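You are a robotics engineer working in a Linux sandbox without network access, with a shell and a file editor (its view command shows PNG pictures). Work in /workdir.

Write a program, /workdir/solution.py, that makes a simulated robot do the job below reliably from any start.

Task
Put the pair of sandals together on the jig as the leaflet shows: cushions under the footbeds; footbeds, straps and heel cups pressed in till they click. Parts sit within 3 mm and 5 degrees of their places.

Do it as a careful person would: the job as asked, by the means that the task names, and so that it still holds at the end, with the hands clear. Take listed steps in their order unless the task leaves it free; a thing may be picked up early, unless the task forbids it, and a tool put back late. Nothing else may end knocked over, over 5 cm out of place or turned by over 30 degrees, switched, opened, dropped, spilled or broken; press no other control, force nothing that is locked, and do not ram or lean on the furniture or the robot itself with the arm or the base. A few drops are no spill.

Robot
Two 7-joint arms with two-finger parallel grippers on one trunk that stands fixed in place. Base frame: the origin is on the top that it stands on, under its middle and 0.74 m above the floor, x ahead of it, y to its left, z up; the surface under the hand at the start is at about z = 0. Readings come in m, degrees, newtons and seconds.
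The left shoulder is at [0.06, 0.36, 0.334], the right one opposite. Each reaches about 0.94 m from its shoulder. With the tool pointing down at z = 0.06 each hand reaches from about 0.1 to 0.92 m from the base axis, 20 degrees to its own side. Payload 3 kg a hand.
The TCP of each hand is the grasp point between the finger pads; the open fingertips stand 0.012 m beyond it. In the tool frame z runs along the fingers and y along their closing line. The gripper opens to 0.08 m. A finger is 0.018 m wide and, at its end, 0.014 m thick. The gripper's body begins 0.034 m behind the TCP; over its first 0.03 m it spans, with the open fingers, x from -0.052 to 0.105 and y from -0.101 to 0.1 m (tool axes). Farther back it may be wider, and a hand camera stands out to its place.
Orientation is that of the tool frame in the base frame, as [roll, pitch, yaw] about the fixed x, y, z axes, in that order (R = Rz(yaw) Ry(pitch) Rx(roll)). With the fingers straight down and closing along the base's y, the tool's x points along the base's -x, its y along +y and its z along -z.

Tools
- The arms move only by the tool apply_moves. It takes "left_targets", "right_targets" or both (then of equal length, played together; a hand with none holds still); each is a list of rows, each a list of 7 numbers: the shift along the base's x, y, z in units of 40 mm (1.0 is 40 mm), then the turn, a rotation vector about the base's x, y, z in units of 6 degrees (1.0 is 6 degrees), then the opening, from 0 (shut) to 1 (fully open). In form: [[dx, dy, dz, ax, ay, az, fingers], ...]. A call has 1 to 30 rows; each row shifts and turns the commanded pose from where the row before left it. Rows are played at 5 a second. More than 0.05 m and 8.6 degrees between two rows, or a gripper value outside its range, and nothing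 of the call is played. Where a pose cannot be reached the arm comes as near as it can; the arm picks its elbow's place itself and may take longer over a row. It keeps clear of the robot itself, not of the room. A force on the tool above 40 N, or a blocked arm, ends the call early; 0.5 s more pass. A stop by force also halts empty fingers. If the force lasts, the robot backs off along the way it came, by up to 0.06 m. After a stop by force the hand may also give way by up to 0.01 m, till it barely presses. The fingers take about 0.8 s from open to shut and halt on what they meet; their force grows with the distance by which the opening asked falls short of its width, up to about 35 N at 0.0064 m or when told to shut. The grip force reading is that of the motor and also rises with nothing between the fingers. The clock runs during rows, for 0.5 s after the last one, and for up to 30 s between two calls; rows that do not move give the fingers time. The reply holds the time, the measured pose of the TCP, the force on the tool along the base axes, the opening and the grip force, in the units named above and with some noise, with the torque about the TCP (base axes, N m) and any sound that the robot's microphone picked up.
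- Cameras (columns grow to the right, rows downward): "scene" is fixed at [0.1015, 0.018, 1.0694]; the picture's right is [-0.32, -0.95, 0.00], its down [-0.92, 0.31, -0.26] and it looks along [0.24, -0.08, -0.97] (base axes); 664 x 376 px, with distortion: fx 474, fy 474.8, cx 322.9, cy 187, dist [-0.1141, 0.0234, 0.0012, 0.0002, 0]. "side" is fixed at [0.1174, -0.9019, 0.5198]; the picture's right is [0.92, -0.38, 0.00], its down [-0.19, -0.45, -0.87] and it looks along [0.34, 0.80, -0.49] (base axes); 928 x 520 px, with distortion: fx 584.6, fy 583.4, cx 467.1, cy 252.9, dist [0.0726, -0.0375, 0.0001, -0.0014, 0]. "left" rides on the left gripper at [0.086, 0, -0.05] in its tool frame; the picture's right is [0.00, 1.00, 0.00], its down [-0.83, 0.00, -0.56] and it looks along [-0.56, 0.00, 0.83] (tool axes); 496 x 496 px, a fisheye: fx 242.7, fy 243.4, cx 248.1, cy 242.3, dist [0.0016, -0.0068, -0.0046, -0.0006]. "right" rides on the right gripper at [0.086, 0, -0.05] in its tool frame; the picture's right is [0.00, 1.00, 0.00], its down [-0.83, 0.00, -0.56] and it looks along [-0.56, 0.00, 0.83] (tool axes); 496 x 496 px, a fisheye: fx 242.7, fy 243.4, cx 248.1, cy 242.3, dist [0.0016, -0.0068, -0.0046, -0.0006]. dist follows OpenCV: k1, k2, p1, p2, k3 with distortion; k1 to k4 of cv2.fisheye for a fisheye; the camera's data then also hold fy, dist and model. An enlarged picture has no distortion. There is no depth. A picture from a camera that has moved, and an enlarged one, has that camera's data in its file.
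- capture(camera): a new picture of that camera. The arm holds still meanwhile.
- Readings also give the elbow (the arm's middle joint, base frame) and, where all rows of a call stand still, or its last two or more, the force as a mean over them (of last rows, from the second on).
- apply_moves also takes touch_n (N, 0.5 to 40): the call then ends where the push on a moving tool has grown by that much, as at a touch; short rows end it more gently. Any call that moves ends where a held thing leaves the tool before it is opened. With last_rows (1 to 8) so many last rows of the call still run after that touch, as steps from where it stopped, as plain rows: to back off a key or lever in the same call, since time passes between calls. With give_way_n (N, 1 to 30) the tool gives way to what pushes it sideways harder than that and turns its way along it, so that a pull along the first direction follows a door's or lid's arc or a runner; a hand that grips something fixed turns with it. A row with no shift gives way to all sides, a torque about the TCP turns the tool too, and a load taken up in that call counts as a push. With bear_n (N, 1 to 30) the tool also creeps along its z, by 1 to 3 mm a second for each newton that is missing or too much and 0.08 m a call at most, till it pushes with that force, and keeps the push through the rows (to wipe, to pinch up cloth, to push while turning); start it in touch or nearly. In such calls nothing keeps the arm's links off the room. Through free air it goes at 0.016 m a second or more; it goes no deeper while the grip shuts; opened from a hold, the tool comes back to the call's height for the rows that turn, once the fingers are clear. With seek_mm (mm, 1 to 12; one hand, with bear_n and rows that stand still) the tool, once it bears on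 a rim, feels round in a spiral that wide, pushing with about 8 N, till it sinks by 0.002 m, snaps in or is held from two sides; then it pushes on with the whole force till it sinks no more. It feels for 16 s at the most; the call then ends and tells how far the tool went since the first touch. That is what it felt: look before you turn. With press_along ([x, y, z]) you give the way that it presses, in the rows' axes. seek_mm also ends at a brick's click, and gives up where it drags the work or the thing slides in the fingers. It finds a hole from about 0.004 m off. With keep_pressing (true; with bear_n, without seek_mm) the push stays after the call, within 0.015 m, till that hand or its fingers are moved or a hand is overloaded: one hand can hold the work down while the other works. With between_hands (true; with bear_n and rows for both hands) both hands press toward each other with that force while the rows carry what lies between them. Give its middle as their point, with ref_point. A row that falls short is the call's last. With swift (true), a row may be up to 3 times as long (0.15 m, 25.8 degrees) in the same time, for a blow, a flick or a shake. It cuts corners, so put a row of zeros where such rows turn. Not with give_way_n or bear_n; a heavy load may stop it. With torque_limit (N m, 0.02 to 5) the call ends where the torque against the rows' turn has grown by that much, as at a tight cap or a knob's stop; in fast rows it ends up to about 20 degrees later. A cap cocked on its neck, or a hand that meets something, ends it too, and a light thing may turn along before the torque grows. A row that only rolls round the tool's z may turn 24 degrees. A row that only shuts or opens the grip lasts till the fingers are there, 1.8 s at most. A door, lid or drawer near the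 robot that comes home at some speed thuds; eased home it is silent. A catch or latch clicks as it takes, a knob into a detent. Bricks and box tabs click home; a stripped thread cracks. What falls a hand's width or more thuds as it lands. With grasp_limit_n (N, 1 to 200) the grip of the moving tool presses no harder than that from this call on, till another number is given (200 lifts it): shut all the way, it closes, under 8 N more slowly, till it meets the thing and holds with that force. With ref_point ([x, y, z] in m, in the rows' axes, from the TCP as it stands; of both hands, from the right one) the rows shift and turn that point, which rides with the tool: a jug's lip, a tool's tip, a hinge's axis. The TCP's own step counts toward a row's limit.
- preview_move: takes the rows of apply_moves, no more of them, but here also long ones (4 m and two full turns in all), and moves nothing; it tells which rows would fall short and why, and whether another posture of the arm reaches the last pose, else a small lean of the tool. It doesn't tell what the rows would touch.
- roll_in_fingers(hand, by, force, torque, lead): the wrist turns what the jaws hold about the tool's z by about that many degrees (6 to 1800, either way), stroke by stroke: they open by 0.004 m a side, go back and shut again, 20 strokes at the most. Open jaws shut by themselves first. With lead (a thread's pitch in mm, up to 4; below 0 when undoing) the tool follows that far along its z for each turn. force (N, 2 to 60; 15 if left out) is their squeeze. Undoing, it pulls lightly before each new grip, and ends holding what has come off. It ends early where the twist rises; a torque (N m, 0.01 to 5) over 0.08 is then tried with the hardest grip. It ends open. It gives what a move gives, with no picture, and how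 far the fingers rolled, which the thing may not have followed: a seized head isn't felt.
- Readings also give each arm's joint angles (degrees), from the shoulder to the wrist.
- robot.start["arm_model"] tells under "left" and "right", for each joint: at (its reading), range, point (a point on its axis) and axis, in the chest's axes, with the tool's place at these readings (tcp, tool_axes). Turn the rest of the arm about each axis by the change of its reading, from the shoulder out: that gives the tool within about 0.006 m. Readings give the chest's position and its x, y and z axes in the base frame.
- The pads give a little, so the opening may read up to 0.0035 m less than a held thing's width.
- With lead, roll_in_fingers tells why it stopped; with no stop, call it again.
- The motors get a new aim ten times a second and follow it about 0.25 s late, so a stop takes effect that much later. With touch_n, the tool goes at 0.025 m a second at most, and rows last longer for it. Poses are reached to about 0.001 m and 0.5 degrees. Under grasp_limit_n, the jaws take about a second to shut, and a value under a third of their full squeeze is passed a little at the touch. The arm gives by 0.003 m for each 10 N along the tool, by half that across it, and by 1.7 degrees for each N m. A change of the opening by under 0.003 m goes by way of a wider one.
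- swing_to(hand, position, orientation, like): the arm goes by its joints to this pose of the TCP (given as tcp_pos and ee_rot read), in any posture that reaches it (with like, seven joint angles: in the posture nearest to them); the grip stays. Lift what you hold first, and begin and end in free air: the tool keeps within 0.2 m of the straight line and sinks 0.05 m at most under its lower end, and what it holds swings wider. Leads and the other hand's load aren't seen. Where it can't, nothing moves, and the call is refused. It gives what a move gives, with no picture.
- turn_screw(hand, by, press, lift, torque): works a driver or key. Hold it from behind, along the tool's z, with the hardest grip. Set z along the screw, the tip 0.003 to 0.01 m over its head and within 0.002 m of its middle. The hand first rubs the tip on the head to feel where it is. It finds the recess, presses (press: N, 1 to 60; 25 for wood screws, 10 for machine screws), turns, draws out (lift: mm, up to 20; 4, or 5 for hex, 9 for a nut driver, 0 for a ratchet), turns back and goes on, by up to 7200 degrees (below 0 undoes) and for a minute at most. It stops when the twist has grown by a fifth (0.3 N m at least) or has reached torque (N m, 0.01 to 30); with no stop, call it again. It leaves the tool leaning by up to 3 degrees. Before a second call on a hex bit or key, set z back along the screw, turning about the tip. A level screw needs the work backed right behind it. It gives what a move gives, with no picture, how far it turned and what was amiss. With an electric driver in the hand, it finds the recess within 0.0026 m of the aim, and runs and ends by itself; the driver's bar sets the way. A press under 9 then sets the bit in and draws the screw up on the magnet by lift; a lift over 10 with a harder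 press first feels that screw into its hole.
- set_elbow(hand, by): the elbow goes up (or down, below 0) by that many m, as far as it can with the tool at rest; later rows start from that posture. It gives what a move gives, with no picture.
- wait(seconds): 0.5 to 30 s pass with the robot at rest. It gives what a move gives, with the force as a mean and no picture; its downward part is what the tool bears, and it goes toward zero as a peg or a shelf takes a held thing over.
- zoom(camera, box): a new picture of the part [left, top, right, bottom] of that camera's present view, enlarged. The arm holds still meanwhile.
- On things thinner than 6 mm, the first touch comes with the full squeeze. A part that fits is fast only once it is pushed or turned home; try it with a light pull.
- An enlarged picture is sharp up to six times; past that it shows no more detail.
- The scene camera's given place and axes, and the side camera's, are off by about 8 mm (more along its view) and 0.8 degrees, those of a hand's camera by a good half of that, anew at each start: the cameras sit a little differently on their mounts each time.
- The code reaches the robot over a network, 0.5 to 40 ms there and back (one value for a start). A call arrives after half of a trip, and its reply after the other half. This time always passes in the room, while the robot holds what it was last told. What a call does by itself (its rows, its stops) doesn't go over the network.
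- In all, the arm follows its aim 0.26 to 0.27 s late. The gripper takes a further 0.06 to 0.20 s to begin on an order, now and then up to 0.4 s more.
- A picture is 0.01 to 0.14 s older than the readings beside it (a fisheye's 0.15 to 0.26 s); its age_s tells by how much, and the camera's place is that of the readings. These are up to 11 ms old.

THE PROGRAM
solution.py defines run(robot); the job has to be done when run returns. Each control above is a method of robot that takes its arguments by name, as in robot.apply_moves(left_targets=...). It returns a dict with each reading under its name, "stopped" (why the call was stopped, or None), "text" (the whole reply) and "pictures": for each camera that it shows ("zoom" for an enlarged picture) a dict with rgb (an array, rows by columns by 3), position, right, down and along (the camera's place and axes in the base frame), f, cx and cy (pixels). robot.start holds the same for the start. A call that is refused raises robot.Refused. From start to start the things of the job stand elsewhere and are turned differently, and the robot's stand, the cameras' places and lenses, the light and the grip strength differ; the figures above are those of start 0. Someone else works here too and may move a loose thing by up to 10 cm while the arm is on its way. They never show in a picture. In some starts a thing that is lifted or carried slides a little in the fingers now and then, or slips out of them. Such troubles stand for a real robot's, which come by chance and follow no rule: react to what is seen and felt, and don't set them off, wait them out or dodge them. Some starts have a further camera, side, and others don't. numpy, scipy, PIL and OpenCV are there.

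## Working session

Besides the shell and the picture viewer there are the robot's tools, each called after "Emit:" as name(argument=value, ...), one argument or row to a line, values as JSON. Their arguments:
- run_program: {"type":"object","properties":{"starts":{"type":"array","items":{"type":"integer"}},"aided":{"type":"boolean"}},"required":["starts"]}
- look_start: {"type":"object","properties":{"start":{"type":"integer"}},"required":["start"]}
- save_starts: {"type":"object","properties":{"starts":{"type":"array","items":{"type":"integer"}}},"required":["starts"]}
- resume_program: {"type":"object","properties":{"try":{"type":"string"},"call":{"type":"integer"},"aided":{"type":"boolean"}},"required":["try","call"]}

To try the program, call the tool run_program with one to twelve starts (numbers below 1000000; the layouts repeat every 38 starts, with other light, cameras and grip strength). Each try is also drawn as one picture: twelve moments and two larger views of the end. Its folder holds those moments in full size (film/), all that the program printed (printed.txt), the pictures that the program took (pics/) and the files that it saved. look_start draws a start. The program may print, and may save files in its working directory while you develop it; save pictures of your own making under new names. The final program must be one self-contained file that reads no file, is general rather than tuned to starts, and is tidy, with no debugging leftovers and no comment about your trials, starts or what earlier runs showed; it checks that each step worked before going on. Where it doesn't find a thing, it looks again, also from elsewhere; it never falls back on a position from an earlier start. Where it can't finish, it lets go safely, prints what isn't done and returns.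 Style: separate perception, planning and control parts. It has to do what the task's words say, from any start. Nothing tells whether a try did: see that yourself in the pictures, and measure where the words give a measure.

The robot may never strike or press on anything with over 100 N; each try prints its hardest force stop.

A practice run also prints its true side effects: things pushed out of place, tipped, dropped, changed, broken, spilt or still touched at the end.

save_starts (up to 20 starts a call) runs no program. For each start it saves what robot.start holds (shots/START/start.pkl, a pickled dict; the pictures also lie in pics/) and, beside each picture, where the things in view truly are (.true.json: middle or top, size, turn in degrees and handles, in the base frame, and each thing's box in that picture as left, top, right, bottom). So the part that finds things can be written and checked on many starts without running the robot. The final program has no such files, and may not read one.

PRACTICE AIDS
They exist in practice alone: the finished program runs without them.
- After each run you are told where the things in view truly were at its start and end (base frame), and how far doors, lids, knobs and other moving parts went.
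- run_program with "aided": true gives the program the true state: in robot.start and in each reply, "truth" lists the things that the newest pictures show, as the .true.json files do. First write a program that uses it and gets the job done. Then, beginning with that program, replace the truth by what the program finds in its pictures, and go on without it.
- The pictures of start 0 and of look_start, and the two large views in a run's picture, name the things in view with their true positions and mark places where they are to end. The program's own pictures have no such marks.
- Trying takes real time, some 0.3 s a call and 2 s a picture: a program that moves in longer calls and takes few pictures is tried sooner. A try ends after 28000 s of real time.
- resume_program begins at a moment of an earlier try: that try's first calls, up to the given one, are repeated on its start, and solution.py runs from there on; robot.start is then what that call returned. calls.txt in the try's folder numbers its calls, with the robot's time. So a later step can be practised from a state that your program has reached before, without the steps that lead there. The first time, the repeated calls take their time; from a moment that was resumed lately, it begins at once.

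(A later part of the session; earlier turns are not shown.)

Emit:
run_program(
  starts=[208,132,145,107,183,31],
  aided=true,
)

```text
start 208: the program ran to its end; ended at 560 s after 506 calls; force stops 0; side effects: none; picture: runs/055_start208/film.png
truly, at the start (base frame, m): sandal jig middle [0.269, -0.226, 0.016], turned -89.0 degrees; left sandal sole middle [0.325, -0.062, 0.014], turned 0.0 degrees; heel cushion middle [0.233, 0.129, 0.005], turned -70.0 degrees; ball cushion middle [0.491, -0.055, 0.005], turned 45.0 degrees; right sandal sole middle [0.327, -0.4, 0.014], turned 1.0 degrees; heel cushion middle [0.477, -0.428, 0.005], turned 85.0 degrees; ball cushion middle [0.465, -0.56, 0.005], turned 21.0 degrees; left footbed middle [0.135, 0.07, 0.004], turned 109.0 degrees; toe strap middle [0.663, 0.035, 0.022], turned -48.0 degrees; instep strap middle [0.376, 0.034, 0.028], turned 147.0 degrees; ankle strap middle [0.502, -0.126, 0.032], turned -22.0 degrees; heel cup middle [0.489, 0.141, 0.026], turned -101.0 degrees; right footbed middle [0.331, -0.52, 0.004], turned -4.0 degrees; toe strap middle [0.531, -0.551, 0.022], turned -173.0 degrees; instep strap middle [0.155, -0.625, 0.028], turned -165.0 degrees; ankle strap middle [0.493, -0.318, 0.032], turned 20.0 degrees
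truly, at the end (base frame, m): sandal jig middle [0.269, -0.226, 0.016], turned -89.0 degrees; left sandal sole middle [0.277, -0.171, 0.035], turned 1.0 degrees; ball cushion middle [0.317, -0.171, 0.036], turned 29.0 degrees; right sandal sole middle [0.279, -0.282, 0.035], turned 1.0 degrees; heel cushion middle [0.222, -0.283, 0.036], turned -124.0 degrees; ball cushion middle [0.319, -0.281, 0.036], turned -98.0 degrees; left footbed middle [0.278, -0.171, 0.045], turned 1.0 degrees; toe strap middle [0.319, -0.17, 0.052], turned -180.0 degrees; instep strap middle [0.376, 0.034, 0.028], turned 147.0 degrees; ankle strap middle [0.502, -0.126, 0.032], turned -22.0 degrees; heel cup middle [0.489, 0.141, 0.026], turned -101.0 degrees; right footbed middle [0.28, -0.282, 0.045], turned 1.0 degrees; toe strap middle [0.321, -0.282, 0.052], turned -179.0 degrees; instep strap middle [0.155, -0.625, 0.028], turned -165.0 degrees; ankle strap middle [0.493, -0.318, 0.032], turned 20.0 degrees; heel cup middle [0.397, -0.603, 0.026], turned 88.0 degrees
Trying again: the hand met something on its way down.
Both sandals are together.

start 132: the program ran to its end; ended at 591 s after 523 calls; force stops 0; side effects: none; picture: runs/055_start132/film.png
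truly, at the start (base frame, m): sandal jig middle [0.269, -0.226, 0.016], turned -89.0 degrees; left sandal sole middle [0.325, -0.062, 0.014], turned 0.0 degrees; heel cushion middle [0.233, 0.129, 0.005], turned -70.0 degrees; ball cushion middle [0.491, -0.055, 0.005], turned 45.0 degrees; right sandal sole middle [0.327, -0.4, 0.014], turned 1.0 degrees; heel cushion middle [0.477, -0.428, 0.005], turned 85.0 degrees; ball cushion middle [0.465, -0.56, 0.005], turned 21.0 degrees; left footbed middle [0.135, 0.07, 0.004], turned 109.0 degrees; toe strap middle [0.663, 0.035, 0.022], turned -48.0 degrees; instep strap middle [0.376, 0.034, 0.028], turned 147.0 degrees; ankle strap middle [0.502, -0.126, 0.032], turned -22.0 degrees; heel cup middle [0.489, 0.141, 0.026], turned -101.0 degrees; right footbed middle [0.331, -0.52, 0.004], turned -4.0 degrees; toe strap middle [0.531, -0.551, 0.022], turned -173.0 degrees; instep strap middle [0.155, -0.625, 0.028], turned -165.0 degrees; ankle strap middle [0.493, -0.318, 0.032], turned 20.0 degrees
truly, at the end (base frame, m): sandal jig middle [0.269, -0.226, 0.016], turned -89.0 degrees; left sandal sole middle [0.276, -0.17, 0.035], turned 0.0 degrees; heel cushion middle [0.218, -0.171, 0.036], turned 19.0 degrees; ball cushion middle [0.316, -0.17, 0.036], turned 29.0 degrees; right sandal sole middle [0.277, -0.281, 0.035], turned 1.0 degrees; heel cushion middle [0.219, -0.282, 0.036], turned -125.0 degrees; ball cushion middle [0.318, -0.282, 0.036], turned 66.0 degrees; left footbed middle [0.277, -0.17, 0.045], turned 0.0 degrees; toe strap middle [0.318, -0.17, 0.052], turned 180.0 degrees; instep strap middle [0.376, 0.034, 0.028], turned 147.0 degrees; ankle strap middle [0.502, -0.126, 0.032],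 turned -22.0 degrees; heel cup middle [0.489, 0.141, 0.026], turned -101.0 degrees; right footbed middle [0.278, -0.281, 0.045], turned 1.0 degrees; toe strap middle [0.319, -0.281, 0.052], turned -179.0 degrees; instep strap middle [0.155, -0.625, 0.028], turned -165.0 degrees; ankle strap middle [0.493, -0.318, 0.032], turned 20.0 degrees
Trying again: the hand met something on its way down.
Both sandals are together.

start 145: the program ran to its end; ended at 800 s after 617 calls; force stops 0; side effects: none; picture: runs/055_start145/film.png
truly, at the start (base frame, m): sandal jig middle [0.335, -0.19, 0.016], turned -90.0 degrees; left sandal sole middle [0.297, -0.013, 0.014], turned 2.0 degrees; heel cushion middle [0.474, 0.065, 0.005], turned -37.0 degrees; ball cushion middle [0.441, 0.158, 0.005], turned -11.0 degrees; right sandal sole middle [0.313, -0.363, 0.014], turned -4.0 degrees; heel cushion middle [0.4, -0.505, 0.005], turned 35.0 degrees; ball cushion middle [0.582, -0.506, 0.005], turned 120.0 degrees; left footbed middle [0.248, 0.107, 0.004], turned -21.0 degrees; toe strap middle [0.659, 0.078, 0.022], turned -84.0 degrees; instep strap middle [0.482, -0.025, 0.028], turned 25.0 degrees; ankle strap middle [0.49, -0.123, 0.032], turned -3.0 degrees; heel cup middle [0.576, 0.182, 0.026], turned 93.0 degrees; right footbed middle [0.274, -0.466, 0.004], turned 2.0 degrees; toe strap middle [0.462, -0.448, 0.022], turned -80.0 degrees; instep strap middle [0.477, -0.538, 0.028], turned -148.0 degrees; ankle strap middle [0.449, -0.366, 0.032], turned 3.0 degrees
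truly, at the end (base frame, m): sandal jig middle [0.335, -0.19, 0.016], turned -90.0 degrees; left sandal sole middle [0.344, -0.134, 0.035], turned 0.0 degrees; heel cushion middle [0.286, -0.134, 0.036], turned -37.0 degrees; ball cushion middle [0.383, -0.134, 0.036], turned -56.0 degrees; right sandal sole middle [0.344, -0.245, 0.035], turned 0.0 degrees; heel cushion middle [0.285, -0.244, 0.036], turned -140.0 degrees; ball cushion middle [0.383, -0.244, 0.036], turned 60.0 degrees; left footbed middle [0.344, -0.134, 0.045], turned 0.0 degrees; toe strap middle [0.386, -0.134, 0.052], turned 0.0 degrees; instep strap middle [0.482, -0.025, 0.028], turned 25.0 degrees; ankle strap middle [0.49, -0.123, 0.032], turned -3.0 degrees; heel cup middle [0.576, 0.182, 0.026], turned 93.0 degrees; right footbed middle [0.344, -0.245, 0.045], turned 0.0 degrees; toe strap middle [0.386, -0.245, 0.052], turned 0.0 degrees; instep strap middle [0.477, -0.538, 0.028], turned -148.0 degrees; ankle strap middle [0.449, -0.366, 0.032], turned 3.0 degrees
Trying again: the left sole slipped out of the fingers.
Trying again: the right footbed slipped out of the fingers.
Trying again: the hand met something on its way down.
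Trying again: the toe strap isn't where it was.
Both sandals are together.

start 107: the program ran to its end; ended at 580 s after 497 calls; force stops 0; side effects: none; picture: runs/055_start107/film.png
truly, at the start (base frame, m): sandal jig middle [0.335, -0.19, 0.016], turned -90.0 degrees; left sandal sole middle [0.297, -0.013, 0.014], turned 2.0 degrees; heel cushion middle [0.474, 0.065, 0.005], turned -37.0 degrees; ball cushion middle [0.441, 0.158, 0.005], turned -11.0 degrees; right sandal sole middle [0.313, -0.363, 0.014], turned -4.0 degrees; heel cushion middle [0.4, -0.505, 0.005], turned 35.0 degrees; ball cushion middle [0.582, -0.506, 0.005], turned 120.0 degrees; left footbed middle [0.248, 0.107, 0.004], turned -21.0 degrees; toe strap middle [0.659, 0.078, 0.022], turned -84.0 degrees; instep strap middle [0.482, -0.025, 0.028], turned 25.0 degrees; ankle strap middle [0.49, -0.123, 0.032], turned -3.0 degrees; heel cup middle [0.576, 0.182, 0.026], turned 93.0 degrees; right footbed middle [0.274, -0.466, 0.004], turned 2.0 degrees; toe strap middle [0.462, -0.448, 0.022], turned -80.0 degrees; instep strap middle [0.477, -0.538, 0.028], turned -148.0 degrees; ankle strap middle [0.449, -0.366, 0.032], turned 3.0 degrees
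truly, at the end (base frame, m): sandal jig middle [0.335, -0.19, 0.016], turned -90.0 degrees; left sandal sole middle [0.342, -0.134, 0.035], turned 0.0 degrees; heel cushion middle [0.284, -0.134, 0.036], turned -37.0 degrees; ball cushion middle [0.382, -0.134, 0.036], turned -56.0 degrees; right sandal sole middle [0.343, -0.245, 0.035], turned 0.0 degrees; heel cushion middle [0.284, -0.246, 0.036], turned -174.0 degrees; ball cushion middle [0.383, -0.246, 0.036], turned 62.0 degrees; left footbed middle [0.343, -0.134, 0.045], turned 0.0 degrees; toe strap middle [0.384, -0.134, 0.052], turned -180.0 degrees; instep strap middle [0.482, -0.025, 0.028], turned 25.0 degrees; ankle strap middle [0.49, -0.123, 0.032], turned -3.0 degrees; heel cup middle [0.576, 0.182, 0.026], turned 93.0 degrees; right footbed middle [0.343, -0.245, 0.045], turned 0.0 degrees; toe strap middle [0.385, -0.245, 0.052], turned -180.0 degrees; instep strap middle [0.477, -0.538, 0.028], turned -148.0 degrees; ankle strap middle [0.449, -0.366, 0.032], turned 3.0 degrees
Trying again: there is no room for the hand.
Both sandals are together.

start 183: the program ran to its end; ended at 754 s after 636 calls; force stops 0; side effects: none; picture: runs/055_start183/film.png
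truly, at the start (base frame, m): sandal jig middle [0.335, -0.19, 0.016], turned -90.0 degrees; left sandal sole middle [0.297, -0.013, 0.014], turned 2.0 degrees; heel cushion middle [0.474, 0.065, 0.005], turned -37.0 degrees; ball cushion middle [0.441, 0.158, 0.005], turned -11.0 degrees; right sandal sole middle [0.313, -0.363, 0.014], turned -4.0 degrees; heel cushion middle [0.4, -0.505, 0.005], turned 35.0 degrees; ball cushion middle [0.582, -0.506, 0.005], turned 120.0 degrees; left footbed middle [0.248, 0.107, 0.004], turned -21.0 degrees; toe strap middle [0.659, 0.078, 0.022], turned -84.0 degrees; instep strap middle [0.482, -0.025, 0.028], turned 25.0 degrees; ankle strap middle [0.49, -0.123, 0.032], turned -3.0 degrees; heel cup middle [0.576, 0.182, 0.026], turned 93.0 degrees; right footbed middle [0.274, -0.466, 0.004], turned 2.0 degrees; toe strap middle [0.462, -0.448, 0.022], turned -80.0 degrees; instep strap middle [0.477, -0.538, 0.028], turned -148.0 degrees; ankle strap middle [0.449, -0.366, 0.032], turned 3.0 degrees
truly, at the end (base frame, m): sandal jig middle [0.335, -0.19, 0.016], turned -90.0 degrees; left sandal sole middle [0.343, -0.135, 0.035], turned 0.0 degrees; heel cushion middle [0.285, -0.135, 0.036], turned -37.0 degrees; ball cushion middle [0.382, -0.136, 0.036], turned -42.0 degrees; right sandal sole middle [0.343, -0.247, 0.035], turned 0.0 degrees; heel cushion middle [0.285, -0.246, 0.036], turned -174.0 degrees; ball cushion middle [0.383, -0.247, 0.036], turned 104.0 degrees; left footbed middle [0.344, -0.135, 0.045], turned 0.0 degrees; toe strap middle [0.385, -0.135, 0.052], turned 0.0 degrees; instep strap middle [0.482, -0.025, 0.028], turned 25.0 degrees; ankle strap middle [0.49, -0.123, 0.032],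 turned -3.0 degrees; heel cup middle [0.576, 0.182, 0.026], turned 93.0 degrees; right footbed middle [0.344, -0.247, 0.045], turned 0.0 degrees; toe strap middle [0.385, -0.247, 0.052], turned 1.0 degrees; instep strap middle [0.477, -0.538, 0.028], turned -148.0 degrees; ankle strap middle [0.449, -0.366, 0.032], turned 3.0 degrees
Trying again: the left sole slipped out of the fingers.
Trying again: the toe strap isn't where it was.
Both sandals are together.

start 31: the program ran to its end; ended at 805 s after 606 calls; force stops 0; side effects: none; picture: runs/055_start31/film.png
truly, at the start (base frame, m): sandal jig middle [0.335, -0.19, 0.016], turned -90.0 degrees; left sandal sole middle [0.297, -0.013, 0.014], turned 2.0 degrees; heel cushion middle [0.474, 0.065, 0.005], turned -37.0 degrees; ball cushion middle [0.441, 0.158, 0.005], turned -11.0 degrees; right sandal sole middle [0.313, -0.363, 0.014], turned -4.0 degrees; heel cushion middle [0.4, -0.505, 0.005], turned 35.0 degrees; ball cushion middle [0.582, -0.506, 0.005], turned 120.0 degrees; left footbed middle [0.248, 0.107, 0.004], turned -21.0 degrees; toe strap middle [0.659, 0.078, 0.022], turned -84.0 degrees; instep strap middle [0.482, -0.025, 0.028], turned 25.0 degrees; ankle strap middle [0.49, -0.123, 0.032], turned -3.0 degrees; heel cup middle [0.576, 0.182, 0.026], turned 93.0 degrees; right footbed middle [0.274, -0.466, 0.004], turned 2.0 degrees; toe strap middle [0.462, -0.448, 0.022], turned -80.0 degrees; instep strap middle [0.477, -0.538, 0.028], turned -148.0 degrees; ankle strap middle [0.449, -0.366, 0.032], turned 3.0 degrees
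truly, at the end (base frame, m): sandal jig middle [0.335, -0.19, 0.016], turned -90.0 degrees; left sandal sole middle [0.342, -0.135, 0.035], turned 0.0 degrees; heel cushion middle [0.284, -0.135, 0.036], turned -38.0 degrees; ball cushion middle [0.381, -0.135, 0.036], turned -57.0 degrees; right sandal sole middle [0.343, -0.247, 0.035], turned 0.0 degrees; heel cushion middle [0.285, -0.247, 0.036], turned -174.0 degrees; ball cushion middle [0.383, -0.246, 0.036], turned 61.0 degrees; left footbed middle [0.343, -0.135, 0.045], turned 0.0 degrees; toe strap middle [0.384, -0.135, 0.052], turned -180.0 degrees; instep strap middle [0.482, -0.025, 0.028], turned 25.0 degrees; ankle strap middle [0.49, -0.123, 0.032], turned -3.0 degrees; heel cup middle [0.576, 0.182, 0.026], turned 93.0 degrees; right footbed middle [0.344, -0.247, 0.045], turned 0.0 degrees; toe strap middle [0.385, -0.247, 0.052], turned 0.0 degrees; instep strap middle [0.477, -0.538, 0.028], turned -148.0 degrees; ankle strap middle [0.449, -0.366, 0.032], turned 3.0 degrees
Trying again: the left sole slipped out of the fingers.
Trying again: the hand met something on its way down.
Trying again: the hand met something on its way down.
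Trying again: the left sole isn't where it was.
Both sandals are together.
```

```bash
cd /workdir; cp dev/final_050.py solution.py; for d in runs/055_*; do echo == $d; cat $d/printed.txt; grep -E " pick .*toe|SETBACK" $d/dev.txt | cut -c1-150; done
```

```text
== runs/055_start107
Trying again: there is no room for the hand.
Both sandals are together.
  431.3 pick right toe strap at [0.66 0.08 0.02] lean 0 hold [  0. -17.  40.] w16 tilt 36 cost 20.3 lift 0.140
  485.0 pick right toe strap at [0.18 0.13 0.02] lean 0 hold [ 0.  0. 24.] w71 tilt 0 cost 2.6 lift 0.054
  515.5 pick right toe strap at [ 0.46 -0.45  0.02] lean 0 hold [ 0.  0. 24.] w71 tilt 14 cost 4.4 lift 0.056
  520.1 SETBACK in pick : there is no room for the hand [  6.  11. -18. 148.  33.  31.  37.]
  520.1 pick right toe strap at [ 0.46 -0.45  0.02] lean 0 hold [ 0.  0. 27.] w71 tilt 0 cost 6.2 lift 0.050
== runs/055_start132
Trying again: the hand met something on its way down.
Both sandals are together.
  268.6 SETBACK in pick : the hand met something on its way down [ 47.  32.  -3. 117.   4.  31.  56.]
  454.2 pick right toe strap at [0.66 0.04 0.02] lean 0 hold [ 0.  0. 24.] w71 tilt 58 cost 8.6 lift 0.140
  497.0 pick left toe strap at [0.22 0.03 0.02] lean 0 hold [ 0.  0. 24.] w71 tilt 0 cost 1.8 lift 0.054
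  534.5 pick right toe strap at [ 0.53 -0.55  0.02] lean 0 hold [ 0.  0. 24.] w71 tilt 14 cost 3.8 lift 0.056
== runs/055_start145
Trying again: the left sole slipped out of the fingers.
Trying again: the right footbed slipped out of the fingers.
Trying again: the hand met something on its way down.
Trying again: the toe strap isn't where it was.
Both sandals are together.
  177.5 SETBACK in pick : the left sole slipped out of the fingers [ 58.  14.   1. 150.  -1.  16.  63.]
  506.3 SETBACK in pick : the right footbed slipped out of the fingers [-25.  -1.   0. 170. -19.  38.  -8.]
  577.1 pick left toe strap at [0.66 0.08 0.02] lean 0 hold [  0. -17.  40.] w16 tilt 32 cost 18.5 lift 0.140
  624.2 SETBACK in set_down : the hand met something on its way down [   6.   20.   35.  135.   20.   68. -154.]
  636.1 SETBACK in set_down : the toe strap isn't where it was [   1.   22.   40.  134.   19.   71. -153.]
  662.0 pick right toe strap at [0.25 0.07 0.01] lean 90 hold [ 0.  0. 24.] w71 tilt 32 cost 6.7 lift 0.050
  714.8 pick left toe strap at [0.4  0.11 0.02] lean 0 hold [ 0.  0. 24.] w71 tilt 0 cost 1.3 lift 0.054
  744.8 pick right toe strap at [ 0.46 -0.45  0.02] lean 0 hold [ 0.  0. 24.] w71 tilt 14 cost 4.4 lift 0.063
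== runs/055_start183
Trying again: the left sole slipped out of the fingers.
Trying again: the toe strap isn't where it was.
Both sandals are together.
  178.8 SETBACK in pick : the left sole slipped out of the fingers [ 59.  14.   1. 150.  -0.  16.  62.]
  542.7 pick left toe strap at [0.66 0.08 0.02] lean 0 hold [ 0.  0. 42.] w16 tilt 32 cost 19.6 lift 0.140
  592.8 SETBACK in set_down : the toe strap isn't where it was [ 39.  17.   7. 133.  10.  59.  17.]
  614.9 pick left toe strap at [0.3  0.04 0.01] lean 90 hold [ 0.  0. 24.] w71 tilt 50 cost 9.3 lift 0.050
  658.1 pick right toe strap at [0.16 0.13 0.02] lean 0 hold [ 0.  0. 24.] w71 tilt 0 cost 2.8 lift 0.054
  696.2 pick right toe strap at [ 0.46 -0.45  0.02] lean 0 hold [ 0.  0. 24.] w71 tilt 14 cost 4.4 lift 0.056
== runs/055_start208
Trying again: the hand met something on its way down.
Both sandals are together.
  261.5 SETBACK in pick : the hand met something on its way down [ 48.  33.  -4. 116.   5.  32.  56.]
  426.7 pick right toe strap at [0.66 0.04 0.02] lean 0 hold [ 0.  0. 24.] w71 tilt 57 cost 10.4 lift 0.140
  470.0 pick left toe strap at [0.22 0.06 0.02] lean 0 hold [ 0.  0. 24.] w71 tilt 0 cost 1.8 lift 0.054
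  505.0 pick right toe strap at [ 0.53 -0.55  0.02] lean 0 hold [ 0.  0. 24.] w71 tilt 14 cost 4.3 lift 0.056
== runs/055_start31
Trying again: the left sole slipped out of the fingers.
Trying again: the hand met something on its way down.
Trying again: the hand met something on its way down.
Trying again: the left sole isn't where it was.
Both sandals are together.
  183.4 SETBACK in insert : the left sole slipped out of the fingers [ 61.  24.   1. 125.  -1.  30.  63.]
  282.7 SETBACK in pick : the hand met something on its way down [  62.    2.  -10.  151.  -20.   46. -115.]
  306.8 SETBACK in pick : the hand met something on its way down [ 59.  13.  13. 144.  62.   3.  14.]
  324.0 SETBACK in pick : the left sole isn't where it was [ 19.   3.  34. 150. -22.  48.  67.]
  670.2 pick left toe strap at [0.66 0.08 0.02] lean 0 hold [  0. -17.  40.] w16 tilt 34 cost 19.4 lift 0.140
  720.2 pick left toe strap at [0.28 0.07 0.02] lean 0 hold [ 0.  0. 24.] w71 tilt 0 cost 1.6 lift 0.054
  747.5 pick right toe strap at [ 0.46 -0.45  0.02] lean 0 hold [ 0.  0. 24.] w71 tilt 14 cost 4.4 lift 0.056
```

```bash
cd /workdir; cp -r dev/src dev/src_055; cd dev; cat build.sh; ./build.sh final; cd ..; wc -l solution.py; md5sum solution.py dev/final_050.py; awk 'length>120' solution.py | head; grep -n -i -E "truth|open\(|pickle|imwrite|savefig|np\.save|hook" solution.py | head; python -c "import ast;ast.parse(open('solution.py').read())"
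```

```text
#!/bin/bash
cd /workdir/dev
python - <<'PY'
import glob
open('../solution.py','w').write('\n\n\n'.join(open(f).read().strip('\n') for f in sorted(glob.glob('src/*.py')))+'\n')
PY
if [ "$1" != final ]; then (echo; cat hooks.py; for f in $1; do echo; cat $f; done) >> ../solution.py; fi
python -m py_compile ../solution.py; wc -l ../solution.py
2371 ../solution.py
2371 solution.py
1fd7713df3d6ff0b720400ce6e2c5c9d  solution.py
c55c2cc582efa0858f69a1f0dd6b3ebc  dev/final_050.py
```

```bash
cd /workdir; diff dev/final_050.py solution.py
```

```text
425a426
>     holds += [Hold((0, across * (half - 3), 10), X, 16, 4, FLIMSY) for across in (1, -1)]
954a956,961
> def trimmed(points):
>     """Draws in the fringe of stray points that makes the sides of things look wider than they are."""
>     sides = (points[:, 2] > 0.04) & (points[:, 2] < 0.16)
>     return np.concatenate([points[~sides], points[cKDTree(points).query(points[sides], 40)[1]].mean(1)])
> 
> 
1270a1278
>     point = carry(part.pose, np.multiply(hold.point, MM))
1272,1273c1280,1282
<     limits = (58 * DEG, 25 * DEG * (not is_round), min(20 * DEG, 5 / hold.width), (35 - hold.width / 2) * can_slide,
<               hold.width / 3 * is_round, (14 - hold.rise) / 2, np.pi)
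---
>     most_roll = (9 if point[2] > 20 * MM else 5) / max(hold.width, 16)
>     limits = (58 * DEG, 25 * DEG * (not is_round), most_roll, (35 - hold.width / 2) * can_slide,
>               hold.width / 3 * is_round, (20 - hold.rise) / 2, np.pi)
1275c1284
<     rise, gape = rise + (14 + hold.rise) / 2, np.abs([sweep, skew, roll]).T @ (2, 18, 22)
---
>     rise, gape = rise + (8 + hold.rise) / 2, np.abs([sweep, skew, roll]).T @ (2, 18, 22)
1280c1289
<     tools = np.tile(frame(carry(part.pose, np.multiply(hold.point, MM))), (len(shares), 1, 1))
---
>     tools = np.tile(frame(point), (len(shares), 1, 1))
1288c1297,1299
<     return costs, np.clip(misses, 0, None).sum(0), axes, (hold.width + gape) * MM, tools
---
>     push_height = tools[:, 2, 3] / MM - (sweep + np.sign(sweep) * hold.width / 2) * tools[:, 2, 1] - 12.4
>     toppling = 0.12 * (np.abs(sweep) - 8).clip(0) * (push_height - 11).clip(0, 10)
>     return costs + toppling, np.clip(misses, 0, None).sum(0), axes, (hold.width + gape) * MM, tools
1329a1341,1345
>     @cached_property
>     def trimmed_terrain(self):
>         """The terrain with nothing to spare, for grasps in tight corners."""
>         return Terrain(np.concatenate([trimmed(self.scene.obstacles), *(thing.skin for thing in self.things)]))
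> 
1333c1349,1350
<         if lean(tool) < np.pi - self.STEEPEST or self.terrain.headroom(palm, 4 * MM).min() < 2.5 * MM - leeway:
---
>         terrain = self.trimmed_terrain if hold.gape else self.terrain
>         if lean(tool) < np.pi - self.STEEPEST or terrain.headroom(palm, 4 * MM).min() < 2.5 * MM - leeway:
1339c1356
<             is_clear = self.terrain.headroom(fingers, 2 * MM).min() > MM - leeway
---
>             is_clear = terrain.headroom(fingers, 2 * MM).min() > MM - leeway
1399c1416,1417
<             gaps = np.array([self.terrain.headroom(points, beside * MM) / MM - above, self.foot_gap(points) / MM - 1])
---
>             headroom = self.trimmed_terrain.headroom(points, beside * MM)
>             gaps = np.array([headroom / MM - above, self.foot_gap(points) / MM - 1])
1678a1697,1702
>     def grip_softly(self):
>         """Shuts the fingers slowly, so that they don't fling what they shift, and only then squeezes."""
>         self.fingers = 0.0
>         for force in (3, 200):
>             self.play(self.rows(), grasp_limit_n=force)
> 
2206c2230,2233
<             arm.grip(0)
---
>             if hold.gape > 10:
>                 arm.grip_softly()
>             else:
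>                 arm.grip(0)
```

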